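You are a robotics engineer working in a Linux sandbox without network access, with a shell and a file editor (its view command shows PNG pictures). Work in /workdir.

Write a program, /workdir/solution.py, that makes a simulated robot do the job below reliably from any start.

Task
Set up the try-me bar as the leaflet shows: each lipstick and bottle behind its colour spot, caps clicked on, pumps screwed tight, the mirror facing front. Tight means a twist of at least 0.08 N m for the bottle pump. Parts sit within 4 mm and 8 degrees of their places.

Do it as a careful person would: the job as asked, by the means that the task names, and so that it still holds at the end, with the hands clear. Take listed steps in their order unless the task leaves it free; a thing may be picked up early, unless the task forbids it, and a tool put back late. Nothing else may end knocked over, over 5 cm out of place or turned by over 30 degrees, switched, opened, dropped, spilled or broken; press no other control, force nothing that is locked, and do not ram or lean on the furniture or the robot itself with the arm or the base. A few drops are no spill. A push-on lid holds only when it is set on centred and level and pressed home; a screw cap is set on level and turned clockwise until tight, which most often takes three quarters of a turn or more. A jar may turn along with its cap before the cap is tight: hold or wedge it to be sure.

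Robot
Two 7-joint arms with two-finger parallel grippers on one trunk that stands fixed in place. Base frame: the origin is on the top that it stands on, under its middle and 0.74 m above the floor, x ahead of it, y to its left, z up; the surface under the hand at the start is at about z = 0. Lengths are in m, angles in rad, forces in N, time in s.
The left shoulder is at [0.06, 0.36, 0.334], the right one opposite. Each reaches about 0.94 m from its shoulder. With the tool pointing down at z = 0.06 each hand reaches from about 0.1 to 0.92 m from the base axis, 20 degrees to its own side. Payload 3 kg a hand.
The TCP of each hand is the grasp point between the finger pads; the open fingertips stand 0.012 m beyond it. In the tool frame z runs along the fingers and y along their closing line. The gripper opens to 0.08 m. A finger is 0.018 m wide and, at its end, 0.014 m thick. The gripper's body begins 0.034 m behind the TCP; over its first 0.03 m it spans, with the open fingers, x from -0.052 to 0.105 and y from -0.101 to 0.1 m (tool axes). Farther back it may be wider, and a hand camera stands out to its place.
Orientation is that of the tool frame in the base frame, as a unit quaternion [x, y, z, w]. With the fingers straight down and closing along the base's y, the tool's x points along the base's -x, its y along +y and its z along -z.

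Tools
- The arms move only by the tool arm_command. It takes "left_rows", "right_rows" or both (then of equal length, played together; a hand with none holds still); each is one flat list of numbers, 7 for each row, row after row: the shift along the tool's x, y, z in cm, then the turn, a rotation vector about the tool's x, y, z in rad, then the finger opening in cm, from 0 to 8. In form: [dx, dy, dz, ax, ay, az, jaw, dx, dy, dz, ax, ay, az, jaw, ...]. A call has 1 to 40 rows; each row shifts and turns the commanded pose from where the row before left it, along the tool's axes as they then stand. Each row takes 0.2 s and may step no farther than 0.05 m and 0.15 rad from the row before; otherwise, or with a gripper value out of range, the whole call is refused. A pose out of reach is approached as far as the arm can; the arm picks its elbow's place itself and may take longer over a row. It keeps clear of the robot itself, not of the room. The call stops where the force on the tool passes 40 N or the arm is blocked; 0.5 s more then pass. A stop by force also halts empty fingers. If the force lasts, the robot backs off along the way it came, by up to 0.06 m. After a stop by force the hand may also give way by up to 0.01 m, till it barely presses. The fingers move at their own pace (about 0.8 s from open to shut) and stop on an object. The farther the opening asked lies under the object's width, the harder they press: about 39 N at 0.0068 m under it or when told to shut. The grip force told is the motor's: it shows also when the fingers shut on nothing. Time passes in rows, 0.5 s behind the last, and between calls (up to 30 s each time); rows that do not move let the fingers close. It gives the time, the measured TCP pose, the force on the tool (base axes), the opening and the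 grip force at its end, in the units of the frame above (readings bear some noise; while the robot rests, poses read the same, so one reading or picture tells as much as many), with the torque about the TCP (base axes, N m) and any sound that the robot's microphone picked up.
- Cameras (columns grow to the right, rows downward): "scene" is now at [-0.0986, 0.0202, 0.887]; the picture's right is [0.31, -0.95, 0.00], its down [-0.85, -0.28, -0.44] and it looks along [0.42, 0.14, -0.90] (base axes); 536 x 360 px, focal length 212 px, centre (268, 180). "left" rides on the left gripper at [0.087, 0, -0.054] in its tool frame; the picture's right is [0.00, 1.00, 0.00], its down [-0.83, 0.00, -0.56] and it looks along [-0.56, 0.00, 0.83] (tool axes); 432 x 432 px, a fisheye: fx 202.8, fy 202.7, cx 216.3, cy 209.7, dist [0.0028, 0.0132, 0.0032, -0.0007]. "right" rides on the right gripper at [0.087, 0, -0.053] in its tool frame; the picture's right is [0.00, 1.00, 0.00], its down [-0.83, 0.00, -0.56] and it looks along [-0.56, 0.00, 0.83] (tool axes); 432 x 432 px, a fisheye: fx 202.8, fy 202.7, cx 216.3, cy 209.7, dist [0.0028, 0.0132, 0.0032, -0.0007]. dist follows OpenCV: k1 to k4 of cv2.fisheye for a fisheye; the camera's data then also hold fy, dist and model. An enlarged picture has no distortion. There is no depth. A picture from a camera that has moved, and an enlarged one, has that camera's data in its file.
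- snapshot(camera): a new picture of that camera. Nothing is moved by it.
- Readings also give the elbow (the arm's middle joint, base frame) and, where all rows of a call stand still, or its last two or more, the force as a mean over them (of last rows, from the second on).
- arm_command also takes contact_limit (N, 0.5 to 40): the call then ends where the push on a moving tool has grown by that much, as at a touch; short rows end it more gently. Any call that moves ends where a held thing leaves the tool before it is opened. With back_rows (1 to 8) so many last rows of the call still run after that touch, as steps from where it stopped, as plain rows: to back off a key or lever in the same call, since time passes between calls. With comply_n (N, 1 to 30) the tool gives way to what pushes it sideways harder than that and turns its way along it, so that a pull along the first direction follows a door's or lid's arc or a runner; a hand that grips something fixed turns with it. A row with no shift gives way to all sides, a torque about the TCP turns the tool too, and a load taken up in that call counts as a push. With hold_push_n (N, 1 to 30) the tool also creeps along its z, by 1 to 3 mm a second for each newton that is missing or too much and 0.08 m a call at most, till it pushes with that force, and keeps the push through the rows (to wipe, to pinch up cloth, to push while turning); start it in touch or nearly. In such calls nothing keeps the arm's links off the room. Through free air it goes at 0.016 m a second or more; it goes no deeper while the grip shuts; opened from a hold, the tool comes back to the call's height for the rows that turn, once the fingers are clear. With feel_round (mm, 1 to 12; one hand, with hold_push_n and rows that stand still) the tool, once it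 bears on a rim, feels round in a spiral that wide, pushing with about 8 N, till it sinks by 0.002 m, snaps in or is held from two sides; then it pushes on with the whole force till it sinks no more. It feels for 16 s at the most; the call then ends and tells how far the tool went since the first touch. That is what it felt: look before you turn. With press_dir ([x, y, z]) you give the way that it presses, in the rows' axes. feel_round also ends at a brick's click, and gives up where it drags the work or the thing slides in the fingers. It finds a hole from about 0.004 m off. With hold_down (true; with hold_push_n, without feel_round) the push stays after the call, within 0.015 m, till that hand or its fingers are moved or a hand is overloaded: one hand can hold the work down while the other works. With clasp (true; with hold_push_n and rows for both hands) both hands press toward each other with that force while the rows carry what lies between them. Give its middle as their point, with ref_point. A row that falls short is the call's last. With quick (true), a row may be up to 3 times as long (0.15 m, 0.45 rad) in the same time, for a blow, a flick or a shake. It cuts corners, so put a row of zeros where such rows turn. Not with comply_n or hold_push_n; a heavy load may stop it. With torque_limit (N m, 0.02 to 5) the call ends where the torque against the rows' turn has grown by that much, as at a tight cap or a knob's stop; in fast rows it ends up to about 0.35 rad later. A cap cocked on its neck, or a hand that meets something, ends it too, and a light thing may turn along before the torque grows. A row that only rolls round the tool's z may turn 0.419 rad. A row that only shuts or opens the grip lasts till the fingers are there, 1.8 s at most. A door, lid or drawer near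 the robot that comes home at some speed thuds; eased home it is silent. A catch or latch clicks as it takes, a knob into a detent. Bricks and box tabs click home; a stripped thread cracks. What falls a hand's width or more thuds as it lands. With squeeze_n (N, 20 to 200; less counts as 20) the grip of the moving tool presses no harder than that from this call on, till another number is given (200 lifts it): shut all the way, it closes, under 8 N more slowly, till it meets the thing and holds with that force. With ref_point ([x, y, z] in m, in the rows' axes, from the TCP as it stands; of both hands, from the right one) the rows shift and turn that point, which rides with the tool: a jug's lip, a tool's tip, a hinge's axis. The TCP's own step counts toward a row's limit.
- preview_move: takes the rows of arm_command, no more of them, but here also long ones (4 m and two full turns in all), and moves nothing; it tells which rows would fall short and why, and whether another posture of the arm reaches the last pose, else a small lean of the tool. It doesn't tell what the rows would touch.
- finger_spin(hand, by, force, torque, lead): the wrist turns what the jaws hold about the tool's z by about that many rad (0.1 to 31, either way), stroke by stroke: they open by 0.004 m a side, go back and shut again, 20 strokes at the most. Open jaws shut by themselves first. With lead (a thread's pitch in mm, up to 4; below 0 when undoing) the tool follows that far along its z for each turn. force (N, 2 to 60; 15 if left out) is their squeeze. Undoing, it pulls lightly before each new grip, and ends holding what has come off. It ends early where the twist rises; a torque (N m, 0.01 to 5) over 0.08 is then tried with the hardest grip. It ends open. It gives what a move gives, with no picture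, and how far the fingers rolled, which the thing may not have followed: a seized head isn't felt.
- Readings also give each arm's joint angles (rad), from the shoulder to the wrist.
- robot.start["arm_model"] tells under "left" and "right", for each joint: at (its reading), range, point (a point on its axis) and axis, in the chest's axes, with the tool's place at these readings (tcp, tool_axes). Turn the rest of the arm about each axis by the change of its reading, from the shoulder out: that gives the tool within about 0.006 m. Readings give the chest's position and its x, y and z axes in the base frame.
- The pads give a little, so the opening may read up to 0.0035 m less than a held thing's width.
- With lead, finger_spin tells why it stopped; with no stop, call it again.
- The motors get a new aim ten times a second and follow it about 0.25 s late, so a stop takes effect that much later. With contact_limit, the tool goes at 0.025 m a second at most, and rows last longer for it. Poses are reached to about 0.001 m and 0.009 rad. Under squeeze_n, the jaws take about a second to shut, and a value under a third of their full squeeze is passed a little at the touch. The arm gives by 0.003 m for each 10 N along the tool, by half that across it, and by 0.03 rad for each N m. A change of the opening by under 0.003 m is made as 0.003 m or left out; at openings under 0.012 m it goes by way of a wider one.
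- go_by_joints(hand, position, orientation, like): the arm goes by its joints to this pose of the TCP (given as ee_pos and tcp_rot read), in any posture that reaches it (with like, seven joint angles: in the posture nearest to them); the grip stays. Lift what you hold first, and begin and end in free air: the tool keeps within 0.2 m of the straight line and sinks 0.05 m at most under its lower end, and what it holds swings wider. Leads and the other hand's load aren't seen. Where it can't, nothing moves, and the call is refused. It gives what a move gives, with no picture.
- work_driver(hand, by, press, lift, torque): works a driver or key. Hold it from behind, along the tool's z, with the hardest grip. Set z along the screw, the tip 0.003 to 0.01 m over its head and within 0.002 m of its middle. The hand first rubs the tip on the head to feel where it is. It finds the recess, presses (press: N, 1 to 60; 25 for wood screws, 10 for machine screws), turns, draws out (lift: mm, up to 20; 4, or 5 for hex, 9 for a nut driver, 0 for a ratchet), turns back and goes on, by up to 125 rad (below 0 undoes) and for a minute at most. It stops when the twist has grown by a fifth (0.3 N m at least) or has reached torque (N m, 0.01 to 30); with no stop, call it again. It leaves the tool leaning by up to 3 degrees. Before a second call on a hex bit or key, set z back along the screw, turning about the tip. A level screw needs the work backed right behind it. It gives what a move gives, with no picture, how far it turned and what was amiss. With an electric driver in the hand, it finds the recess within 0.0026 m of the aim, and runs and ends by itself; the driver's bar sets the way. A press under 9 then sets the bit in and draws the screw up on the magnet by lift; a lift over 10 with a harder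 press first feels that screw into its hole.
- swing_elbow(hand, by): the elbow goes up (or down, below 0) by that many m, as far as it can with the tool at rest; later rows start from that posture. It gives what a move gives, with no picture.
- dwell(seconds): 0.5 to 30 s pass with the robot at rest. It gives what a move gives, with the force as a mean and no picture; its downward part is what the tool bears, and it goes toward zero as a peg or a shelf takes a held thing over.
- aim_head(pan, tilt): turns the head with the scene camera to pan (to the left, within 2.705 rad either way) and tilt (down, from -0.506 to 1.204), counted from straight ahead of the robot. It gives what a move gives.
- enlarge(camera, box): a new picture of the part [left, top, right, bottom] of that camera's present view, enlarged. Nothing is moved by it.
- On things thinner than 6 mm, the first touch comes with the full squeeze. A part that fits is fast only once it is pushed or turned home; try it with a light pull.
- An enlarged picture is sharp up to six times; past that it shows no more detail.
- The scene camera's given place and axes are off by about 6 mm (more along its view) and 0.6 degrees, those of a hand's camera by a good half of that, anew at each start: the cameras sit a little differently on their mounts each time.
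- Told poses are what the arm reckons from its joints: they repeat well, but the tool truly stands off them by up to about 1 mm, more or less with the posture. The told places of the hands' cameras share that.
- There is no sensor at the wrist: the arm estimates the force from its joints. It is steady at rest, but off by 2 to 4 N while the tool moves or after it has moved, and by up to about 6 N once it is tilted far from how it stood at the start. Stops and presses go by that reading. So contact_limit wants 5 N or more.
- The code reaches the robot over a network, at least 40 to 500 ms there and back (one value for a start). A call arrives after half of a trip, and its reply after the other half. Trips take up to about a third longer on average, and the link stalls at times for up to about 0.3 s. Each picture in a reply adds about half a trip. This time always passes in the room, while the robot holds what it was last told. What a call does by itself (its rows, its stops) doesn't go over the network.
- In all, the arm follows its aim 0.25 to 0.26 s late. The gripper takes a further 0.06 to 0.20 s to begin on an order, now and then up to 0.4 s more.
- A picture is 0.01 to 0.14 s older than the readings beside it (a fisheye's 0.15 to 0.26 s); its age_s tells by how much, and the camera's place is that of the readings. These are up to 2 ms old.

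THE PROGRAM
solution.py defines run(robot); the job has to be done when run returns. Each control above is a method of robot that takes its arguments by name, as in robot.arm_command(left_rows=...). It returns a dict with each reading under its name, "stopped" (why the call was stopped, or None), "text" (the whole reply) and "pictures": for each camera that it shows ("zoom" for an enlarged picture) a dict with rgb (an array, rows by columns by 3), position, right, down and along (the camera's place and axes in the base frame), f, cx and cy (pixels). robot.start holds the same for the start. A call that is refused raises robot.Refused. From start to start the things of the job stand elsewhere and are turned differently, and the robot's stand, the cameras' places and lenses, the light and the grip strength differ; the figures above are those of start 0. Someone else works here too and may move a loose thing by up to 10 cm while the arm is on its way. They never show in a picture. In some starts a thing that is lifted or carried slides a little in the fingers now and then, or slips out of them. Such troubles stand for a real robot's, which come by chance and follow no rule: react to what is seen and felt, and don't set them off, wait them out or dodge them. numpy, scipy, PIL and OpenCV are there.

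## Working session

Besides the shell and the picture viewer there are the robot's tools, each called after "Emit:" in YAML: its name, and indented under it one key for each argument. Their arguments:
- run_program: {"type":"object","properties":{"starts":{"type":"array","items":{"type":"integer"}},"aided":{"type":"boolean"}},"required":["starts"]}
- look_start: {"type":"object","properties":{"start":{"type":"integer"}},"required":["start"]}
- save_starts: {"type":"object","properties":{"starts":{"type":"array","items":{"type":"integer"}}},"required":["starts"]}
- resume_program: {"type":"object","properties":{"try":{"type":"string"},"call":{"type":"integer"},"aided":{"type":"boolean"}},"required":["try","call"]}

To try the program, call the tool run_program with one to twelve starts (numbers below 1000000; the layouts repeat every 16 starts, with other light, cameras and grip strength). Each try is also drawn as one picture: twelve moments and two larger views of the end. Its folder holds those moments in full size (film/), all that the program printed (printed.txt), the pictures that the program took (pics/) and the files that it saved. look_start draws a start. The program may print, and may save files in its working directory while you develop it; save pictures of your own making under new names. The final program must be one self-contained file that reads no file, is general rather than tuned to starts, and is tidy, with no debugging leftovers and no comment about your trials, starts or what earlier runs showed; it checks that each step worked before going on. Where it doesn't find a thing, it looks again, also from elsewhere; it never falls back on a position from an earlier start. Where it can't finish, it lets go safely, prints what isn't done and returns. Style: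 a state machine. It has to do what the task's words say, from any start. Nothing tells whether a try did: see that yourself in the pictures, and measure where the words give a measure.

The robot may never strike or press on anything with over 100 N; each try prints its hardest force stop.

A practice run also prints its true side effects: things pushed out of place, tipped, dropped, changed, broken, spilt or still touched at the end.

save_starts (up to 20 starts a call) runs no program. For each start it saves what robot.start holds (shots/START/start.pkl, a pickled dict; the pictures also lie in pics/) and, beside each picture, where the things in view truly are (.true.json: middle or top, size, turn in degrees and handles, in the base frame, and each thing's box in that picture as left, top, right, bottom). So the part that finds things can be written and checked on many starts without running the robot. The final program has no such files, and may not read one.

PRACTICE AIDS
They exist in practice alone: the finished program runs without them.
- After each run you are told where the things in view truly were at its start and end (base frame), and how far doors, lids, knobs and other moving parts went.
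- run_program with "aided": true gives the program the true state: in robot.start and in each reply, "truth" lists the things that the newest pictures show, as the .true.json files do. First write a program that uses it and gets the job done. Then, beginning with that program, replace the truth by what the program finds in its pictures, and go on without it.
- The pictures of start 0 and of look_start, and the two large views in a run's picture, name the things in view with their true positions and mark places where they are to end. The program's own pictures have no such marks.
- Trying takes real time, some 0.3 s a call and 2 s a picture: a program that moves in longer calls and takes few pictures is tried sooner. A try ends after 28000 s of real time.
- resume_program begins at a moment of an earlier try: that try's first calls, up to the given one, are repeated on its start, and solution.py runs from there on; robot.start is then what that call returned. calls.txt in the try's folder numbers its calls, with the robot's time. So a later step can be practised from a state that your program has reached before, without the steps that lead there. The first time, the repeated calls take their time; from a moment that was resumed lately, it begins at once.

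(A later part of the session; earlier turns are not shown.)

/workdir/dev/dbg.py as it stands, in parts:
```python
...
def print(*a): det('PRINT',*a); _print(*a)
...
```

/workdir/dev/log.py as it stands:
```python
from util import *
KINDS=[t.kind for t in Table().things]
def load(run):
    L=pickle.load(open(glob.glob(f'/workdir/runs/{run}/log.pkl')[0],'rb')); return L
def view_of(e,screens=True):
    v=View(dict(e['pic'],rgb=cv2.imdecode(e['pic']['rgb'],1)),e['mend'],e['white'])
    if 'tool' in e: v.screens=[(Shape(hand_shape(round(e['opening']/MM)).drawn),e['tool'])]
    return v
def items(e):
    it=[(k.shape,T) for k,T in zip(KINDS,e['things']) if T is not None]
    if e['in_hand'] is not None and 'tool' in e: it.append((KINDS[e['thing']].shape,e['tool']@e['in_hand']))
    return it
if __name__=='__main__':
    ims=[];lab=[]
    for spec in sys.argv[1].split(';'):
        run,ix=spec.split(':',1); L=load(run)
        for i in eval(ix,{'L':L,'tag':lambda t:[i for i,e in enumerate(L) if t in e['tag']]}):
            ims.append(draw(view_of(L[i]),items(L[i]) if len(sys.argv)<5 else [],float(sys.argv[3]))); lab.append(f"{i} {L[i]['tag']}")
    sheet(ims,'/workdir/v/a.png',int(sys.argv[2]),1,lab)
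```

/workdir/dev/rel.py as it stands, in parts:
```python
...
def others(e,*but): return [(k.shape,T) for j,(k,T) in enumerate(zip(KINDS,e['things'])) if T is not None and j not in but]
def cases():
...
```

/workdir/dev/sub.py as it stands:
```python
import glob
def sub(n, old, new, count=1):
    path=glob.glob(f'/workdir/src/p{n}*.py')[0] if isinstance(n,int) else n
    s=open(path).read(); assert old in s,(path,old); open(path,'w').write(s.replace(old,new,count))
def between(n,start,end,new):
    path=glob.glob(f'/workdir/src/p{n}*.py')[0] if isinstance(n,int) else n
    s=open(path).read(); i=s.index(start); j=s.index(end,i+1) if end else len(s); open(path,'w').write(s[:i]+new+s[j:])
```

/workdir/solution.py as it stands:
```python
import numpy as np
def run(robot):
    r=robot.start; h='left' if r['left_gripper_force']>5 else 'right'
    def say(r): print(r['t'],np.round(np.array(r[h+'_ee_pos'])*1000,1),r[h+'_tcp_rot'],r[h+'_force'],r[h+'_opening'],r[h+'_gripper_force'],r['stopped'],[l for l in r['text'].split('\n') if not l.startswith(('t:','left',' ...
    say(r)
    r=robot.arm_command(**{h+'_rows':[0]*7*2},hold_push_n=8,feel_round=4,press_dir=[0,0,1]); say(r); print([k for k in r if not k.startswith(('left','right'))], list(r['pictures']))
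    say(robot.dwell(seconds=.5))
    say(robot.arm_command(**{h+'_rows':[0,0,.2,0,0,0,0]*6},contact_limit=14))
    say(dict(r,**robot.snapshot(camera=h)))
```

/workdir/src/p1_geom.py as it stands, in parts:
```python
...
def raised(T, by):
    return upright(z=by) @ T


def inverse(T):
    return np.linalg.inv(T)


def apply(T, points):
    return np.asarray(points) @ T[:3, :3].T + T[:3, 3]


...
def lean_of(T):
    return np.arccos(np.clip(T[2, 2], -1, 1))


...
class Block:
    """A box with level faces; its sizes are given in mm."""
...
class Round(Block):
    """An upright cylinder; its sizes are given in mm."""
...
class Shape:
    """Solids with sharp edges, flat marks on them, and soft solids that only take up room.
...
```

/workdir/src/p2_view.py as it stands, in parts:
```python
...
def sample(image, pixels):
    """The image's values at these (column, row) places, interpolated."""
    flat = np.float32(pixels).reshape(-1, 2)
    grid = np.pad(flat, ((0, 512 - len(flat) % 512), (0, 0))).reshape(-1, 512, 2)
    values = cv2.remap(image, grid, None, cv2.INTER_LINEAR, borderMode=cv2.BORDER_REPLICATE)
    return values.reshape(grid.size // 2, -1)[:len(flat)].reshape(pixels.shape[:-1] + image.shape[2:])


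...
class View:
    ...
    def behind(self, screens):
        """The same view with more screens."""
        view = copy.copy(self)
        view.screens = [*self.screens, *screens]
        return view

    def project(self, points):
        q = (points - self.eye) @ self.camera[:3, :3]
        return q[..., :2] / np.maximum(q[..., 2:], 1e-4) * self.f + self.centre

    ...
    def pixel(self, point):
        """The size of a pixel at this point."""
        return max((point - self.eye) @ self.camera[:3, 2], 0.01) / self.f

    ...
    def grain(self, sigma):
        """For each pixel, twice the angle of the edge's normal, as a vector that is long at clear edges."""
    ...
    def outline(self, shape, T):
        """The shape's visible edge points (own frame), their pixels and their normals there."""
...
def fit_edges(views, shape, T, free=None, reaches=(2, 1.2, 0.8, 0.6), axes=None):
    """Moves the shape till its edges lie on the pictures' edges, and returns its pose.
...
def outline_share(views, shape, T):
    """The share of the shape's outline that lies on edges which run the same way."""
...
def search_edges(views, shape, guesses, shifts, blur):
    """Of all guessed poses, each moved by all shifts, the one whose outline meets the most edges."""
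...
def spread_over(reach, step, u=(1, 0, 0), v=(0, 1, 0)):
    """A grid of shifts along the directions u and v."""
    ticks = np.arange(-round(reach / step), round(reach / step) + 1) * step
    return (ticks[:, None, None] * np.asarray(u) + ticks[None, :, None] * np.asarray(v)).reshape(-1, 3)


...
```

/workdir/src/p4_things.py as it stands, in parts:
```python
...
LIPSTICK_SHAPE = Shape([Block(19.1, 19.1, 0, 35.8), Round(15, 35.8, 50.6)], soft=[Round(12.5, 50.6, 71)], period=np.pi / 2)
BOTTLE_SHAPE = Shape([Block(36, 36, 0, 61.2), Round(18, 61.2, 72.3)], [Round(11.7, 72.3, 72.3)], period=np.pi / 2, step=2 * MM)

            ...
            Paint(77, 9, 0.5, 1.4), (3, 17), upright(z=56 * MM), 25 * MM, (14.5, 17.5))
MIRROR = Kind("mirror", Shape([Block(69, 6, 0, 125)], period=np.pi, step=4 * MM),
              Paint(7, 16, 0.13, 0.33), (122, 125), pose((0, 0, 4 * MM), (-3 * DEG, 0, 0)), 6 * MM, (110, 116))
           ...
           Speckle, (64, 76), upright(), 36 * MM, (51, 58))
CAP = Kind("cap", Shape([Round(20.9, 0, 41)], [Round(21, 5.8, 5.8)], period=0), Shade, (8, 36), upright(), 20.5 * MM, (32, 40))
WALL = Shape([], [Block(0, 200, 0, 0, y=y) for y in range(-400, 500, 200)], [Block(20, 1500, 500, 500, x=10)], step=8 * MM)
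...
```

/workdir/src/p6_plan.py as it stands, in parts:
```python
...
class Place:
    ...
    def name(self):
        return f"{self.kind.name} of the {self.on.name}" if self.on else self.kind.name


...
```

```bash
cd /workdir/dev && python3 - <<'E'
from sub import *
sub(4,'Block(36, 36, 0, 61.2), Round(18, 61.2, 72.3)], [Round(11.7, 72.3, 72.3)]','Block(36, 36, 0, 61.6), Round(18, 61.6, 72.7)], [Round(11.7, 72.7, 72.7)]')
sub(4,'Round(20.9, 0, 41)], [Round(21, 5.8, 5.8)]','Round(21, 0, 40.8)], [Round(21, 5.5, 5.5)]')
sub(4,'Shape([Block(69, 6, 0, 125)]','Shape([Block(70, 6, 0, 124)]')
E
cat > slide.py <<'E'
from rel import *
def fit_held(view,shape,T):
    T=fit_edges([view],shape,T,(1,0,0,0,0,0),(1.5,1),axes=view.camera)
    F=[fit_edges([view],shape,raised(T,-s*MM),(1,1,0,0,0,0),(1,.6),axes=view.camera) for s in range(-2,20,2)]
    sh=np.array([outline_share([view],shape,f) for f in F]); return F,sh
R={}
for r,i,n,reach,g,e,b,tb in cases():
    if n>1: continue
    k=KINDS[e['thing']]; sh=k.shape
    v=view_of(g).behind(others(g,g['thing'])); T=g['things'][g['thing']]
    T=fit_edges([v],sh,search_edges([v],sh,[T],spread_over(.004,.0008),.0004),(1,1,0,0,0,0))
    ih=inverse(e['hold']); ih[:3,3]=(inverse(g['tool'])@T)[:3,3]; T0=e['tool']@ih; v=view_of(e)
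    tz=(e['true']['centre'][2]-apply(T0,sh.middle)[2])/MM
    T1=fit_edges([v],sh,T0,(1,0,0,0,0,0),(1.5,1),axes=v.camera)
    pts,_,nn=v.outline(sh,T1); nx,ny=nn.T; S=np.arange(-10,10.1,.5)
    met=sample(v.grain(.3*MM/v.pixel(T1[:3,3])),v.project(apply(T1,pts)+np.outer(S,(0,0,MM))[:,None]))
    sc=(met[...,0]*(nx*nx-ny*ny)+met[...,1]*2*nx*ny).clip(0).mean(1)
    near=abs(S-tz)<2.2
    R.setdefault(k.name.split()[-1],[]).append((sc[near].max()/sc[~near].max(),r[-1],i,round(tz,1),S[sc.argmax()],round(lean_of(e['hold']@DOWN)/DEG),round(outline_share([v],sh,fit_edges([v],sh,raised(T1,S[sc.argmax()]*MM),(1,1,0,0,0,0),(1,.6))),2)))
for k,A in R.items():
    A.sort(); print(k,'median ratio %.2f'%A[len(A)//2][0],'slide sd',np.std([a[4] for a in A if abs(a[4])<2.5]).round(2),'share min',min(a[6] for a in A))
    for a in A:
        if a[0]<1.1 or abs(a[4])>1.4: print('    %.2f'%a[0],*a[1:])
E
python3 slide.py; python3 rel.py | grep -A2 ', 1)' | cut -c1-100
```

```text
bottle median ratio 1.50 slide sd 0.52 share min 0.7
pump median ratio 1.63 slide sd 0.47 share min 0.52
    1.03 7 55 0.2 -1.0 24 0.52
    1.44 7 44 -1.7 -2.5 0 0.57
pot median ratio 1.43 slide sd 0.34 share min 0.62
mirror median ratio 1.07 slide sd 0.66 share min 0.5
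    1.00 5 78 1.1 -3.0 0 0.79
    1.00 8 122 1.4 -1.0 24 0.5
    1.03 1 115 0.4 0.0 0 0.85
    1.07 0 74 0.5 0.5 0 0.73
    1.08 7 75 1.0 1.0 0 0.87
    1.08 9 90 0.3 0.0 0 0.8
lipstick median ratio 1.34 slide sd 0.59 share min 0.45
    1.01 5 86 0.3 2.5 36 0.69
    1.03 1 153 -3.1 -3.5 36 0.46
    1.04 0 133 0.3 0.5 36 0.65
    1.13 8 142 -0.4 -1.5 12 0.7
cap median ratio 1.36 slide sd 0.74 share min 0.54
    1.06 8 256 -7.9 -7.0 0 0.66
    1.12 9 210 0.7 1.5 48 0.66
    1.12 0 180 0.5 -1.5 0 0.6
    1.29 5 206 0.2 -1.5 0 0.6
    1.48 1 249 0.5 1.5 0 0.57
('bottle', 1) 12 
  x mean [-0.04 -0.02 -0.04 -0.28 -0.27 -0.28] sd [0.6  0.61 0.6  0.43 0.45 0.43] 
  y mean [0.35 0.41 0.35 0.19 0.25 0.19] sd [0.72 0.75 0.72 0.29 0.29 0.29]
--
('cap', 1) 32 
  x mean [-0.21 -0.06 -0.17  0.28  0.43  0.32] sd [0.87 0.84 0.79 0.74 0.74 0.71] 
  y mean [-0.24 -0.3  -0.26 -0.09 -0.15 -0.12] sd [0.71 0.7  0.65 0.65 0.67 0.53]
--
('lipstick', 1) 24 
  x mean [-0.12 -0.02 -0.12  0.21  0.32  0.21] sd [0.75 0.74 0.75 0.52 0.52 0.52] 
  y mean [0.04 0.03 0.04 0.13 0.12 0.13] sd [0.77 0.79 0.77 0.6  0.61 0.6 ]
--
('mirror', 1) 6 
  x mean [-0.35 -0.26 -0.35  0.14  0.22  0.14] sd [0.97 1.   0.97 0.58 0.5  0.58] 
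  y mean [ 0.32 -0.    0.32  0.36  0.04  0.36] sd [0.54 0.58 0.54 0.46 0.47 0.46]
--
('pot', 1) 6 
  x mean [-0.22 -0.49 -0.22 -0.09 -0.36 -0.09] sd [0.37 0.34 0.37 0.58 0.54 0.58] 
  y mean [0.78 0.57 0.78 0.44 0.24 0.44] sd [0.52 0.54 0.52 0.16 0.21 0.16]
--
('pump', 1) 14 
  x mean [-0.02 -0.04 -0.11  0.25  0.23  0.16] sd [0.84 0.84 0.72 0.66 0.66 0.58] 
  y mean [-0.2  -0.21  0.12 -0.29 -0.3   0.02] sd [0.7  0.68 0.67 0.5  0.52 0.46]
```

```bash
cd /workdir; ls; ls src dev runs; wc -l src/*.py dev/*.py; cat dev/build.sh; nproc; free -g
```

```text
dev
mont.py
pics
runs
shots
solution.py
src
start0
v
dev:
base0.py
build.sh
c1.py
c2.py
c3.py
c4.py
c5.py
c6.py
c7.py
c8.py
c9.py
cal0.py
cal1.pkl
cal1.py
cal2.py
cal3.py
cal4.py
cal5.py
cal6.py
cl.py
data.py
dbg.py
dims.py
dims2.py
e1.py
e2.py
e3.py
exp1.py
exp2.py
exp3.py
lay.py
log.py
plan1.py
rel.py
seats.py
show.py
slide.py
sub.py
tiles.py
util.py

runs:
002_start1
003_start1
004_start1
005_start1
006_start1
007_start1
008_start6
009_start6
010_start7
010_start8
011_start0
011_start10
011_start11
011_start13
011_start14
011_start15
011_start2
011_start4
011_start5
011_start7
011_start8
011_start9
012_start6
013_start6
014_start6
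015_start0
015_start1
015_start6
016_start0
016_start1
016_start2
016_start3
016_start4
016_start5
017_start0
017_start5
018_start0
018_start1
018_start5
018_start7
018_start8
018_start9
019_start8
020_start5

src:
p1_geom.py
p2_view.py
p3_arm.py
p4_things.py
p5_find.py
p6_plan.py
p7_job.py
   195 src/p1_geom.py
   223 src/p2_view.py
   208 src/p3_arm.py
    79 src/p4_things.py
   226 src/p5_find.py
   160 src/p6_plan.py
   354 src/p7_job.py
    47 dev/base0.py
    25 dev/c1.py
    19 dev/c2.py
    15 dev/c3.py
    33 dev/c4.py
    13 dev/c5.py
    27 dev/c6.py
    42 dev/c7.py
    10 dev/c8.py
    39 dev/c9.py
    54 dev/cal0.py
    17 dev/cal1.py
    15 dev/cal2.py
     8 dev/cal3.py
    19 dev/cal4.py
     8 dev/cal5.py
    14 dev/cal6.py
    11 dev/cl.py
    21 dev/data.py
    89 dev/dbg.py
    49 dev/dims.py
    41 dev/dims2.py
    75 dev/e1.py
    36 dev/e2.py
    98 dev/e3.py
    44 dev/exp1.py
    32 dev/exp2.py
    45 dev/exp3.py
    20 dev/lay.py
    19 dev/log.py
    39 dev/plan1.py
    47 dev/rel.py
    17 dev/seats.py
    14 dev/show.py
    23 dev/slide.py
     7 dev/sub.py
    17 dev/tiles.py
    10 dev/util.py
  2604 total
#!/bin/sh
cd /workdir && cat src/p*.py "$@" dev/dbg.py > solution.py && python3 -c "import solution"; rm -rf __pycache__
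2
               total        used        free      shared  buff/cache   available
Mem:               3           0           3           0           0           3
Swap:              0           0           0
```

```bash
cd /workdir; cat src/p1_geom.py src/p2_view.py
```

```text
"""Sets up the try-me bar: bottles, pumps, swab pot and mirror, lipsticks, caps.

Lengths are in metres, angles in radians, poses are 4x4 matrices in the base frame.
"""
import copy
import enum
import functools
import itertools
from dataclasses import dataclass

import cv2
import numpy as np
from scipy import ndimage
from scipy.optimize import least_squares, linear_sum_assignment
from scipy.spatial.transform import Rotation

MM = 1e-3
DEG = np.pi / 180


# ---------------------------------------------------------------- poses

def pose(position=(0, 0, 0), turn=(0, 0, 0)):
    """The pose with this position and this rotation vector."""
    T = np.eye(4)
    T[:3, :3] = Rotation.from_rotvec(np.array(turn, float)).as_matrix()
    T[:3, 3] = position
    return T


def upright(x=0.0, y=0.0, z=0.0, yaw=0.0):
    return pose((x, y, z), (0, 0, yaw))


def raised(T, by):
    return upright(z=by) @ T


def inverse(T):
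    return np.linalg.inv(T)


def apply(T, points):
    return np.asarray(points) @ T[:3, :3].T + T[:3, 3]


def turn_of(T):
    return Rotation.from_matrix(T[:3, :3]).as_rotvec()


def yaw_of(T):
    return np.arctan2(T[1, 0], T[0, 0])


def lean_of(T):
    return np.arccos(np.clip(T[2, 2], -1, 1))


def norm(v):
    return np.sqrt(np.einsum("...i,...i", v, v))


def unit(v):
    return v / np.maximum(norm(v), 1e-12)[..., None]


def wrapped(angle, period=2 * np.pi):
    return (angle + period / 2) % period - period / 2


def gap(A, B):
    """The level distance between two poses."""
    return norm(A[:2, 3] - B[:2, 3])


# ---------------------------------------------------------------- shapes

def corners_of(low, high):
    return np.array(list(itertools.product(*zip(low, high))))


def line(a, b, step):
    """Points and tangents along a straight edge."""
    a, b = np.array(a, float), np.array(b, float)
    n = int(np.clip(norm(b - a) / step, 5, 24))
    share = (np.arange(n)[:, None] + 1) / (n + 1)
    return a + share * (b - a), np.tile(unit(b - a), (n, 1))


def circle(x, y, z, radius, step):
    """Points and tangents along a level circle."""
    a = np.linspace(0, 2 * np.pi, max(12, int(2 * np.pi * radius / step)), endpoint=False)
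    return (np.c_[x + radius * np.cos(a), y + radius * np.sin(a), z + 0 * a],
            np.c_[-np.sin(a), np.cos(a), 0 * a])


class Block:
    """A box with level faces; its sizes are given in mm."""

    def __init__(self, width, depth, low, high, x=0, y=0):
        self.middle = np.array([x, y, (low + high) / 2]) * MM
        self.half = np.array([width, depth, high - low]) * MM / 2

    def distance(self, points):
        q = np.abs(points - self.middle) - self.half
        return norm(np.maximum(q, 0)) + np.minimum(q.max(-1), 0)

    def edges(self, eye, step):
        signs = [np.array(s) for s in itertools.product((-1, 1), repeat=3)]
        return [line(self.middle + a * self.half, self.middle + b * self.half, step)
                for a, b in itertools.combinations(signs, 2)
                if (a != b).sum() == 1 and (self.half[2] > 0 or a[2] == b[2] == 1)]

    def skin(self, step):
        ticks = [np.linspace(-half, half, int(2 * half / step) + 2) for half in self.half]
        faces = [np.meshgrid(*(t[[0, -1]] if k == axis else t for k, t in enumerate(ticks))) for axis in range(3)]
        return self.middle + np.concatenate([np.stack(face, -1).reshape(-1, 3) for face in faces])


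class Round(Block):
    """An upright cylinder; its sizes are given in mm."""

    def __init__(self, diameter, low, high, x=0, y=0):
        super().__init__(diameter, diameter, low, high, x, y)

    def distance(self, points):
        p = points - self.middle
        q = np.stack([norm(p[..., :2]), np.abs(p[..., 2])], -1) - self.half[1:]
        return norm(np.maximum(q, 0)) + np.minimum(q.max(-1), 0)

    def edges(self, eye, step):
        (x, y, z), (radius, _, half) = self.middle, self.half
        edges = [circle(x, y, level, radius, step) for level in {z - half, z + half}]
        away = np.hypot(eye[0] - x, eye[1] - y)
        if half > 0 and away > 1.2 * radius:
            for side in (-1, 1):
                a = np.arctan2(eye[1] - y, eye[0] - x) + side * np.arccos(radius / away)
                u, v = x + radius * np.cos(a), y + radius * np.sin(a)
                edges.append(line((u, v, z - half), (u, v, z + half), step))
        return edges

    def skin(self, step):
        p = super().skin(step) - self.middle
        return self.middle + np.c_[unit(p[:, :2]) * np.abs(p[:, :2]).max(1)[:, None], p[:, 2]]


class Shape:
    """Solids with sharp edges, flat marks on them, and soft solids that only take up room.

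    The origin is in the middle of the foot; period is the turn after which it looks the same (0: round).
    """

    def __init__(self, solids, marks=(), soft=(), period=2 * np.pi, step=1.5 * MM):
        self.drawn = [*solids, *marks]
        self.solids = [*solids, *soft]
        self.period, self.step = period, step
        self.low = np.min([s.middle - s.half for s in self.solids], 0)
        self.high = np.max([s.middle + s.half for s in self.solids], 0)
        self.middle = (self.low + self.high) / 2
        self.corners = corners_of(self.low, self.high)

    def distance(self, points):
        return np.min([s.distance(points) for s in self.solids], 0)

    def shows_yaw(self, T):
        return self.period > 0 or np.sin(lean_of(T)) > 0.5

    def around(self, T, margin):
        """The corners of a box that holds the shape in the pose T, with a margin."""
        return apply(T, corners_of(self.low - margin, self.high + margin))

    @functools.lru_cache
    def skin(self, step):
        """Points all over its surface, about step apart."""
        return np.concatenate([s.skin(step) for s in self.solids])

    def hides(self, eye, points):
        """Which of the points the shape hides from the eye (all in its own frame)."""
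        way = eye - points
        with np.errstate(divide="ignore", invalid="ignore"):
            a, b = (self.low - points) / way, (self.high - points) / way
        enter, leave = np.minimum(a, b).max(1).clip(0, 1), np.maximum(a, b).min(1).clip(0, 1)
        hidden = leave > enter
        if hidden.any():
            share = enter[hidden, None] + (leave - enter)[hidden, None] * np.linspace(0, 1, 24) ** 1.5
            rays = points[hidden, None] + share[..., None] * way[hidden, None]
            hidden[hidden] = (self.distance(rays) < -0.05 * MM).any(1)
        return hidden

    def edges(self, eye):
        """Points and tangents of the edges that show from the eye."""
        pieces = [piece for s in self.drawn for piece in s.edges(eye, self.step)]
        points, tangents = (np.concatenate(part) for part in zip(*pieces))
        shown = ~self.hides(eye, points)
        return points[shown], tangents[shown]


# ---------------------------------------------------------------- pictures

FAINT_EDGE = 0.012


def sample(image, pixels):
    """The image's values at these (column, row) places, interpolated."""
    flat = np.float32(pixels).reshape(-1, 2)
    grid = np.pad(flat, ((0, 512 - len(flat) % 512), (0, 0))).reshape(-1, 512, 2)
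    values = cv2.remap(image, grid, None, cv2.INTER_LINEAR, borderMode=cv2.BORDER_REPLICATE)
    return values.reshape(grid.size // 2, -1)[:len(flat)].reshape(pixels.shape[:-1] + image.shape[2:])


def blurred(image, sigma):
    return cv2.GaussianBlur(np.float32(image), (0, 0), sigma)


def disc(radius):
    return cv2.getStructuringElement(cv2.MORPH_ELLIPSE, (2 * int(radius) + 1,) * 2)


def stitched(pictures):
    """One picture from enlarged pictures that a camera took from one place."""
    f = min(picture["f"] for picture in pictures)
    spans = [(np.array([(0, 0), p["rgb"].shape[1::-1]]) - (p["cx"], p["cy"])) * f / p["f"] for p in pictures]
    low, high = np.min(spans, (0, 1)), np.max(spans, (0, 1))
    total = 0
    for picture, span in zip(pictures, spans):
        scale, rgb = f / picture["f"], picture["rgb"]
        weight = np.outer(*(np.bartlett(n + 2)[1:-1] for n in rgb.shape[:2]))[..., None] ** 2
        warp = np.c_[scale * np.eye(2), span[0] - low + (scale - 1) / 2]
        total += cv2.warpAffine(np.dstack([rgb * weight, weight]), warp, np.int32(high - low))
    nearest = ndimage.distance_transform_edt(total[..., 3] == 0, return_distances=False, return_indices=True)
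    total = total[tuple(nearest)]
    return dict(pictures[0], rgb=total[..., :3] / total[..., 3:], f=f, cx=-low[0], cy=-low[1])


class View:
    """An enlarged picture. mend corrects its camera's told pose; white is the table's colour in it.

    screens lists the shapes, with their poses, that may hide something from it.
    """

    def __init__(self, picture, mend, white):
        self.told = np.eye(4)
        axes = np.array([picture["right"], picture["down"], picture["along"]]).T
        self.told[:3, :3] = Rotation.from_matrix(axes).as_matrix()
        self.told[:3, 3] = picture["position"]
        self.camera, self.white = self.told @ mend, white
        self.f = picture["f"]
        self.centre = np.array([picture["cx"], picture["cy"]]) - 0.5
        self.rgb = blurred(picture["rgb"], 0.8)
        self.tone = np.log(self.rgb + 25)
        self.detail = blurred(norm(blurred(self.tone, 1.0) - blurred(self.tone, 2.5)), 2)
        self.size = np.array(self.rgb.shape[1::-1])
        self.screens, self.grains = [], {}

    @property
    def eye(self):
        return self.camera[:3, 3]

    def behind(self, screens):
        """The same view with more screens."""
        view = copy.copy(self)
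        view.screens = [*self.screens, *screens]
        return view

    def project(self, points):
        q = (points - self.eye) @ self.camera[:3, :3]
        return q[..., :2] / np.maximum(q[..., 2:], 1e-4) * self.f + self.centre

    def on_level(self, pixels, z):
        """Where the rays through these pixels meet the level z."""
        flat = (pixels - self.centre) / self.f
        rays = np.concatenate([flat, np.ones_like(flat[..., :1])], -1) @ self.camera[:3, :3].T
        return self.eye + rays * (z - self.eye[2]) / np.minimum(rays[..., 2:], -1e-4)

    def frames(self, points):
        pixels = self.project(points)
        return ((pixels > 3) & (pixels < self.size - 4)).all(-1)

    def shows(self, points):
        shown = self.frames(points)
        for shape, T in self.screens:
            back = inverse(T)
            shown[shown] = ~shape.hides(apply(back, self.eye), apply(back, points[shown]))
        return shown

    def pixel(self, point):
        """The size of a pixel at this point."""
        return max((point - self.eye) @ self.camera[:3, 2], 0.01) / self.f

    def colours(self, points):
        """The hue in degrees and the depth of the colour seen at these points."""
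        red, green, blue = np.moveaxis(np.log(sample(self.rgb, self.project(points)) / self.white + 0.1), -1, 0)
        a, b = red - green, (red + green - 2 * blue) / np.sqrt(3)
        return np.degrees(np.arctan2(b, a)), np.hypot(a, b)

    def grain(self, sigma):
        """For each pixel, twice the angle of the edge's normal, as a vector that is long at clear edges."""
        sigma = max(round(2 * sigma) / 2, 0.7)
        if sigma not in self.grains:
            soft = blurred(self.tone, sigma) * np.float32(np.hypot(sigma, 1.2) / 10)
            gx, gy = cv2.Sobel(soft, cv2.CV_32F, 1, 0), cv2.Sobel(soft, cv2.CV_32F, 0, 1)
            xx, xy, yy = (np.einsum("ijk,ijk->ij", *pair) for pair in ((gx, gx), (gx, gy), (gy, gy)))
            self.grains[sigma] = np.dstack([xx - yy, 2 * xy]) / (xx + yy + (3 * FAINT_EDGE) ** 2)[..., None] ** 0.85
        return self.grains[sigma]

    def strange(self):
        """Two masks: where the table should show past the screens, and where something else shows there."""
        pixels = np.dstack(np.meshgrid(*(np.arange(2, n - 2, 5) for n in self.size)))
        table = cv2.erode(cv2.resize(np.uint8(self.shows(self.on_level(pixels, 0))), self.size), disc(7))
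        busy = np.uint8(self.detail > 0.011 + np.percentile(self.detail, 30))
        regions, _ = ndimage.label(cv2.morphologyEx(busy, cv2.MORPH_CLOSE, disc(5)) == 0)
        enclosed = np.uint8((regions == 0) | (np.bincount(regions.ravel())[regions] < 4000))
        return np.float32(np.dstack([table, table * cv2.erode(enclosed, disc(2))]))

    def outline(self, shape, T):
        """The shape's visible edge points (own frame), their pixels and their normals there."""
        points, tangents = shape.edges(apply(inverse(T), self.eye))
        shown = self.shows(apply(T, points))
        points, tangents = points[shown], tangents[shown]
        pixels = self.project(apply(T, points))
        along = self.project(apply(T, points + 0.1 * MM * tangents)) - pixels
        long = norm(along) * self.pixel(T[:3, 3]) > 0.02 * MM
        return points[long], pixels[long], unit(along[long])[:, ::-1] * (1, -1)

    def edges_near(self, pixels, normals, reach):
        """For each pixel, the offset along its normal to the likeliest edge, and that edge's strength."""
        offsets = np.arange(-reach - 1.5, reach + 1.6, 0.5)
        across = pixels[:, None] + offsets[:, None] * normals[:, None]
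        aside = normals[:, None, ::-1] * (1, -1)
        profile = np.mean([sample(self.tone, across + k * aside) for k in (-2, -1, 0, 1, 2)], 0)
        slope, offsets = norm(profile[:, 2:] - profile[:, :-2]), offsets[2:-2]
        before, here, after = slope[:, :-2], slope[:, 1:-1], slope[:, 2:]
        peaks = here * ((here >= before) & (here >= after))
        best = (np.sqrt(peaks) * np.exp(-(offsets / reach) ** 2)).argmax(1)
        before, here, after, strength = (a[np.arange(len(best)), best] for a in (before, here, after, peaks))
        finer = 0.25 * (after - before) / np.maximum(2 * here - before - after, 1e-6)
        return offsets[best] + finer.clip(-0.25, 0.25), strength


def fit_edges(views, shape, T, free=None, reaches=(2, 1.2, 0.8, 0.6), axes=None):
    """Moves the shape till its edges lie on the pictures' edges, and returns its pose.

    free marks the shifts and turns that may change, in the frame axes; if these are left out, the
    shape moves as on a table. reaches are the search widths in mm.
    """
    if free is None:
        free = (1, 1, 0, 0, 0, shape.shows_yaw(T))
    nudges = np.diag([0.1 * MM] * 3 + [0.003] * 3)[np.flatnonzero(free)]

    def moved(by):
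        frame = pose(apply(T, shape.middle)) if axes is None else axes
        return frame @ pose(by[:3], by[3:]) @ inverse(frame) @ T

    for reach in reaches:
        rows, nudged = [], [moved(nudge) for nudge in nudges]
        for view in views:
            points, pixels, normals = view.outline(shape, T)
            if len(points) >= 10:
                width = max(reach * MM / view.pixel(apply(T, points.mean(0))), 2.0)
                offsets, strength = view.edges_near(pixels, normals, width)
                slopes = [((view.project(apply(N, points)) - pixels) * normals).sum(1) for N in nudged]
                rows.append(np.column_stack([strength, offsets / width, *(s / width for s in slopes)]))
        if not rows:
            break
        rows = np.concatenate(rows)
        strength, offsets, slopes = rows[:, 0], rows[:, 1], rows[:, 2:]
        trust = strength ** 2 / (strength ** 2 + (2 * FAINT_EDGE) ** 2)
        step = np.zeros(len(nudges))
        for spread in (0.7, 0.5, 0.3, 0.3):
            weights = trust / (1 + ((offsets - slopes @ step) / spread) ** 2) ** 2
            step = np.linalg.solve(slopes.T * weights @ slopes + 1e-3 * np.eye(len(nudges)),
                                   slopes.T * weights @ offsets)
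        T = moved(step @ nudges)
    return T


def outline_share(views, shape, T):
    """The share of the shape's outline that lies on edges which run the same way."""
    met = [np.zeros(10)]
    for view in views:
        points, pixels, normals = view.outline(shape, T)
        if len(points) >= 10:
            near = max(0.5 * MM / view.pixel(apply(T, points.mean(0))), 1.0)
            offsets, strength = view.edges_near(pixels, normals, 2 * near)
            nx, ny = normals.T
            grain = unit(sample(view.grain(0), pixels + offsets[:, None] * normals))
            alike = (grain * np.c_[nx * nx - ny * ny, 2 * nx * ny]).sum(1) > 0.7
            met.append(alike & (strength > FAINT_EDGE) & (np.abs(offsets) < near))
    return np.concatenate(met).mean()


def search_edges(views, shape, guesses, shifts, blur):
    """Of all guessed poses, each moved by all shifts, the one whose outline meets the most edges."""
    scores = np.zeros((len(guesses), len(shifts)))
    for view in views:
        grain = view.grain(blur / view.pixel(guesses[0][:3, 3]))
        for k, T in enumerate(guesses):
            points, _, normals = view.outline(shape, T)
            if len(points) >= 10:
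                nx, ny = normals.T
                met = sample(grain, view.project(apply(T, points) + shifts[:, None]))
                scores[k] += (met[..., 0] * (nx * nx - ny * ny) + met[..., 1] * (2 * nx * ny)).clip(0).mean(1)
    guess, shift = np.unravel_index(scores.argmax(), scores.shape)
    return pose(shifts[shift]) @ guesses[guess]


def spread_over(reach, step, u=(1, 0, 0), v=(0, 1, 0)):
    """A grid of shifts along the directions u and v."""
    ticks = np.arange(-round(reach / step), round(reach / step) + 1) * step
    return (ticks[:, None, None] * np.asarray(u) + ticks[None, :, None] * np.asarray(v)).reshape(-1, 3)


def fit_resting(views, shape, T, reach, turns=(0,)):
    """The pose of a thing that rests within reach of the pose T, turned by about one of the turns."""
    step, middle = np.clip(reach / 8, 0.8 * MM, 4 * MM), pose(apply(T, shape.middle))
    guesses = [middle @ upright(yaw=turn) @ inverse(middle) @ T for turn in (turns if shape.shows_yaw(T) else [0])]
    T = search_edges(views, shape, guesses, spread_over(reach, step), step / 2)
    return fit_edges(views, shape, T, reaches=(max(2, step / MM), 1.6, 1.0, 0.6))
```

```bash
cd /workdir; cat src/p3_arm.py src/p4_things.py
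```

```text
# ---------------------------------------------------------------- the robot

DOWN = pose(turn=(0, np.pi, 0))
CAMERA_MOUNT = pose((0.087, 0, -0.0535), (0, -0.595, 0)) @ upright(yaw=np.pi / 2)
WIDE_OPEN = 0.08
ROW_LIMIT = 40
WRIST_BEHIND, WRIST_NEAREST, WRIST_FARTHEST, WRIST_TWIST = 0.207, 0.288, 0.75, 2.65
PLAIN_POSE, PLAIN_JOINTS = upright(0.48, 0, 0.45) @ DOWN, (-0.25, 0.0, 2.05, 0.0, 1.35, 0.0)
STAND = Shape([Round(106, 0, 50), Block(150, 56, 40, 125)]), np.eye(4)


class Setback(Exception):
    """A step did not go as planned; the job takes stock and tries again."""


@functools.lru_cache
def hand_shape(opening):
    """The gripper, open by so many mm, with its camera and the wrist, in the tool's frame."""
    fingers = [Block(width, outer - inner, low, high, y=side * (opening + outer + inner) / 2)
               for side in (-1, 1)
               for width, inner, outer, low, high in ((18, 0, 15, -7, 12), (20, 6, 21, -15, -7), (21, 9, 27, -34, -15))]
    return Shape([*fingers, Block(46, 206, -55, -34)],
                 soft=[Block(64, 206, -110, -55), Block(28, 34, -91, -50, x=-42), Block(40, 32, -90, -60, x=93),
                       Block(18, 32, -60, -52, x=91), Block(50, 14, -105, -72, x=55), Block(50, 180, -165, -110),
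                       Round(112, -290, -110)])


def limb(a, b, thickness):
    """The shape and the pose of a link that runs from the point a to the point b."""
    way, cap = unit(b - a), 0.4 * thickness
    return (Shape([Round(thickness, -cap, norm(b - a) / MM + cap)]),
            pose(a, unit(np.cross((0, 0, 1), way)) * np.arccos(way[2])))


def steps_between(A, B, stride, swing=0.0):
    """The poses along the straight way from A to B, which turns by swing about the vertical."""
    turn = turn_of(inverse(A) @ upright(yaw=-swing) @ B)
    n = int(max(norm(B[:3, 3] - A[:3, 3]) / stride, (norm(turn) + abs(swing)) / (4 * stride))) + 1
    return [pose(A[:3, 3] + (B - A)[:3, 3] * share, (0, 0, swing * share)) @ pose(-A[:3, 3]) @ A @ pose(turn=turn * share)
            for share in np.arange(1, n + 1) / n]


class Camera:
    """One of the robot's cameras. mend corrects its told pose; white is the table's colour in it."""

    def __init__(self, robot, name):
        self.robot, self.name = robot, name
        self.whole = robot.snapshot(camera=name)["pictures"][name]
        self.mend, self.white = np.eye(4), np.full(3, 180.0)

    def enlarge(self, *groups):
        """One view from an enlarged picture of each group of pixels."""
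        size, pictures = np.array(self.whole["rgb"].shape[1::-1]), []
        for pixels in groups:
            low = np.clip(pixels.min(0), 0, size - 24)
            box = [float(v) for v in (*low, *np.clip(pixels.max(0), low + 24, size))]
            pictures.append(self.robot.enlarge(camera=self.name, box=box)["pictures"]["zoom"])
        return View(stitched(pictures) if len(pictures) > 1 else pictures[0], self.mend, self.white)


class Rig:
    """The robot with its newest readings, its two arms and its scene camera."""

    def __init__(self, robot):
        self.robot = robot
        self.readings = robot.aim_head(pan=0.1, tilt=1.08)
        self.camera = Camera(robot, "scene")
        self.arms = [Arm(self, "left"), Arm(self, "right")]

    def act(self, control, **arguments):
        self.readings = getattr(self.robot, control)(**arguments)
        return self.readings

    def look(self, *groups):
        """A view of these groups of points from the scene camera, which knows what the robot hides."""
        whole = View(self.camera.whole, self.camera.mend, self.camera.white)
        view = self.camera.enlarge(*(whole.project(points) for points in groups))
        return view.behind([STAND, *(part for arm in self.arms for part in arm.body())])


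class Arm:
    """One arm with its gripper and camera; aim is the pose and jaw the opening that it was last told."""

    def __init__(self, rig, side):
        self.rig, self.side = rig, side
        self.sign = 1 if side == "left" else -1
        self.shoulder = np.array([0.06, 0.36 * self.sign, 0.334])
        self.column = limb(self.shoulder * (1, 1, 0), self.shoulder, 190)
        self.camera = Camera(rig.robot, side)
        self.aim, self.jaw = self.tool, WIDE_OPEN

    def reading(self, name):
        return np.array(self.rig.readings[f"{self.side}_{name}"])

    @property
    def tool(self):
        return pose(self.reading("ee_pos"), Rotation.from_quat(self.reading("tcp_rot")).as_rotvec())

    @property
    def opening(self):
        return float(self.reading("opening"))

    def holds(self, width):
        return self.jaw == 0 and abs(self.opening - width) < 3.5 * MM

    def body(self):
        elbow, wrist = self.reading("elbow"), apply(self.tool, (0, 0, -WRIST_BEHIND))
        return [self.column, limb(self.shoulder, elbow, 220), limb(elbow, wrist, 220),
                (hand_shape(round(self.opening / MM)), self.tool)]

    def posture(self, T):
        """The wrist's distance and bearing from the shoulder, and its twist from the middle of its range."""
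        x, y, _ = apply(T, (0, 0, -WRIST_BEHIND)) - self.shoulder
        bearing = np.arctan2(y, x)
        return np.hypot(x, y), bearing, wrapped(np.arctan2(-T[0, 1], T[1, 1]) - bearing + self.sign * np.pi / 4)

    def within_reach(self, T):
        """The pose T, moved out from the shoulder if it is too near to it."""
        distance, bearing, _ = self.posture(T)
        return upright(*max(WRIST_NEAREST - distance, 0) * np.array([np.cos(bearing), np.sin(bearing)])) @ T

    def route(self, start, goal, level, stride):
        """The poses on the way up to the level, across round the shoulder, and down to the goal."""
        A, B = (raised(T, max(level - T[2, 3], 0)) for T in (start, goal))
        across = steps_between(A, B, stride, sum(self.posture(B)[1:]) - sum(self.posture(A)[1:]))
        path = [start, A, A, *map(self.within_reach, across[:-1]), B, B, goal, goal]
        return [T for pair in zip(path, path[1:]) for T in steps_between(*pair, 1.05 * stride)]

    def rows(self, poses):
        rows = []
        for A, B in zip([self.aim, *poses], poses):
            step = inverse(A) @ B
            rows += [*step[:3, 3] * 100, *turn_of(step), self.jaw * 100]
        return {f"{self.side}_rows": [float(v) for v in rows]}

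    def reaches(self, poses):
        """Whether the arm could follow these poses."""
        return "every row is in reach" in self.rig.robot.preview_move(**self.rows(poses[:ROW_LIMIT]))["text"]

    def play(self, poses, **options):
        """Plays one row for each pose. Returns the reply; the aim follows where the arm stopped short."""
        reply = self.rig.act("arm_command", **self.rows(poses), **options)
        miss = inverse(poses[-1]) @ self.tool
        short = norm(miss[:3, 3]) > 2.5 * MM or norm(turn_of(miss)) > 0.025
        self.aim = self.tool if short or reply["stopped"] else poses[-1]
        return reply

    def follow(self, poses):
        """Moves through free air."""
        for first in range(0, len(poses), ROW_LIMIT):
            stretch = poses[first:first + ROW_LIMIT]
            stopped = self.play(stretch)["stopped"]
            miss = inverse(stretch[-1]) @ self.tool
            if stopped or norm(miss[:3, 3]) > 12 * MM or norm(turn_of(miss)) > 0.05:
                raise Setback(f"the {self.side} arm did not get there ({stopped or 'out of reach'})")

    def move(self, goal):
        self.follow([*steps_between(self.aim, goal, 0.025), goal])

    def swing(self, bearing):
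        """Lifts the hand high and swings it round the shoulder to this bearing, in the arm's plain posture."""
        now = self.posture(self.aim)[1]
        bearings = np.linspace(now, bearing, int(abs(bearing - now) / 1.4) + 2)
        poses = [upright(*self.shoulder[:2], 0, b) @ PLAIN_POSE for b in bearings]
        if norm((self.aim - poses[0])[:3, 3]) > 20 * MM:
            try:
                self.follow(self.route(self.aim, poses[0], 0.33, 0.035))
            except Setback:
                if self.tool[2, 3] < 0.3:
                    raise
        for b, T in zip(bearings[1:], poses[1:]):
            joints = [float(-self.sign * b), *PLAIN_JOINTS]
            if np.abs(self.reading("joint angles") - joints).max() > 0.2:
                self.rig.act("go_by_joints", hand=self.side, position=T[:3, 3].tolist(), like=joints,
                             orientation=Rotation.from_matrix(T[:3, :3]).as_quat().tolist())
                self.aim = self.tool

    def park(self):
        self.swing(1.6 * self.sign)

    def settle(self, goal, point=(0, 0, 0)):
        """Moves to the goal, then nudges the tool till this point of it is where the goal puts it."""
        self.move(goal)
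        for _ in range(4):
            miss = inverse(self.tool) @ goal
            if norm((apply(miss, point) - point) * (1, 1, 0.5)) < 0.4 * MM and norm(turn_of(miss)) < 0.01:
                break
            self.play([self.aim @ pose(0.8 * miss[:3, 3], 0.8 * turn_of(miss))])
        self.aim = goal

    def feel_down(self, depth, force):
        """Goes straight down by depth or till the push has grown by force. Returns the reply."""
        return self.play(steps_between(self.aim, raised(self.aim, -depth), max(2 * MM, depth / 35)),
                         contact_limit=force)

    def grip(self, opening, **options):
        self.jaw = min(opening, WIDE_OPEN)
        return self.play([self.aim] * 2, **options)

    def look(self, points):
        """A view of these points from the hand's camera, which knows what the robot hides."""
        lens, q = self.camera.whole, apply(inverse(self.tool @ CAMERA_MOUNT @ self.camera.mend), points)
        angle = np.minimum(np.arctan2(norm(q[:, :2]), q[:, 2]), 0.9)
        bent = angle * np.polyval([*lens["dist"][::-1], 1], angle ** 2)
        view = self.camera.enlarge(unit(q[:, :2]) * bent[:, None] * lens["f"] + (lens["cx"], lens["cy"]))
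        return view.behind([STAND, self.column, (Shape(hand_shape(round(self.opening / MM)).drawn), self.tool)])


# ---------------------------------------------------------------- the things of the job

@dataclass(eq=False)
class Paint:
    """A colour: its hue and the hue's spread in degrees, and the range of its depth."""
    hue: float
    spread: float
    palest: float
    deepest: float

    def matches(self, view, points):
        hue, depth = view.colours(points)
        beyond = depth - depth.clip(self.palest, self.deepest)
        return np.exp(-(wrapped(hue - self.hue, 360) / self.spread) ** 4 - (beyond / 0.04) ** 2)


class Speckle:
    """The look of a bundle of swabs: colourless and full of fine detail."""

    @staticmethod
    def matches(view, points):
        around = view.project(points)[..., None, :] + spread_over(4, 4)[:, :2]
        return (sample(view.detail, around).min(-1) / 0.04 - 0.7).clip(0, 1) * (view.colours(points)[1] < 0.1)


class Shade:
    """The look of clear plastic: colourless, and a little darker than the table all round it."""

    @staticmethod
    def matches(view, points):
        ring = circle(0, 0, 0, 26 * MM, 12 * MM)[0]
        inside, around = (sample(view.tone, view.project(points[..., None, :] + r)).mean(-1) for r in (ring / 5, ring))
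        darker = np.percentile(around, 40, -1) - inside.mean(-1)
        return (darker / 0.05).clip(0, 1) * (darker < 0.45) * (view.colours(points)[1] < 0.16)


@dataclass(eq=False)
class Kind:
    """A sort of thing. painted gives the heights (mm) between which its paint shows; stance is its
    pose over its place on the table; the fingers hold it by its width at one of the heights grips (mm)."""
    name: str
    shape: Shape
    paint: Paint = None
    painted: tuple = ()
    stance: np.ndarray = None
    width: float = 0.0
    grips: tuple = ()


BAR_TOP = 32
LIPSTICK_COLUMNS, BOTTLE_COLUMNS = (-99, -33, 33, 99), (-112, -46)
SPOTS = ([Round(21.5, BAR_TOP, BAR_TOP, x, -56) for x in LIPSTICK_COLUMNS]
         + [Round(18.6, BAR_TOP, BAR_TOP, x, 8) for x in BOTTLE_COLUMNS])
SPOT_PLACES = np.array([spot.middle for spot in SPOTS])
LIPSTICK_SHAPE = Shape([Block(19.1, 19.1, 0, 35.8), Round(15, 35.8, 50.6)], soft=[Round(12.5, 50.6, 71)], period=np.pi / 2)
BOTTLE_SHAPE = Shape([Block(36, 36, 0, 61.6), Round(18, 61.6, 72.7)], [Round(11.7, 72.7, 72.7)], period=np.pi / 2, step=2 * MM)

BAR = Kind("bar", Shape([], [*SPOTS, Block(290, 144, BAR_TOP, BAR_TOP)], [Block(290, 144, 0, BAR_TOP)], step=3 * MM))
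LEAFLET = Kind("leaflet", Shape([], [Block(420, 297, 0, 0, y=148.5)], [Block(420, 297, -40, 0, y=148.5)], step=8 * MM),
               stance=pose((0, 0, 4 * MM), (60 * DEG, 0, 0)))
HOLDER = Kind("pump holder", Shape([Block(110, 50, 0, 56)], period=np.pi, step=4 * MM), stance=upright())
REST = Kind("mirror rest", Shape([Block(96, 50, 0, 22)], period=np.pi, step=4 * MM), stance=upright())
BOTTLES = [Kind(f"{name} bottle", BOTTLE_SHAPE, paint, (48, 62), upright(), 36 * MM, (54, 60, 64))
           for name, paint in (("buff", Paint(62, 8, 0.3, 0.48)), ("pecan", Paint(62, 7, 0.56, 0.8)))]
LIPSTICKS = [Kind(f"{name} lipstick", LIPSTICK_SHAPE, paint, (8, 66), upright(), 19.5 * MM, (41,))
             for name, paint in (("ruby", Paint(26, 12, 0.55, 1.7)), ("coral", Paint(51, 9, 0.62, 1.4)),
                                 ("petal", Paint(5, 15, 0.3, 0.52)), ("plum", Paint(-32, 22, 0.17, 0.8)))]
PUMP = Kind("pump", Shape([Round(24.7, 0, 19.5), Round(15.4, 26.3, 39), Round(4, -48, 0)], [], [Round(9, 19.5, 26.3)], 0),
            Paint(77, 9, 0.5, 1.4), (3, 17), upright(z=56 * MM), 25 * MM, (14.5, 17.5))
MIRROR = Kind("mirror", Shape([Block(70, 6, 0, 124)], period=np.pi, step=4 * MM),
              Paint(7, 16, 0.13, 0.33), (122, 125), pose((0, 0, 4 * MM), (-3 * DEG, 0, 0)), 6 * MM, (110, 116))
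POT = Kind("swab pot", Shape([Round(36.2, 1, 57.6)], [Round(33, 57.6, 57.6)], [Round(30, 57.6, 78)], 0),
           Speckle, (64, 76), upright(), 36 * MM, (51, 58))
CAP = Kind("cap", Shape([Round(21, 0, 40.8)], [Round(21, 5.5, 5.5)], period=0), Shade, (8, 36), upright(), 20.5 * MM, (32, 40))
WALL = Shape([], [Block(0, 200, 0, 0, y=y) for y in range(-400, 500, 200)], [Block(20, 1500, 500, 500, x=10)], step=8 * MM)
MIRROR_IN_REST = Shape([Block(69, 6, 18, 125), Block(96, 50, -4, 18)], step=4 * MM)
PUMP_SEATS = (-32 * MM, 32 * MM)
```

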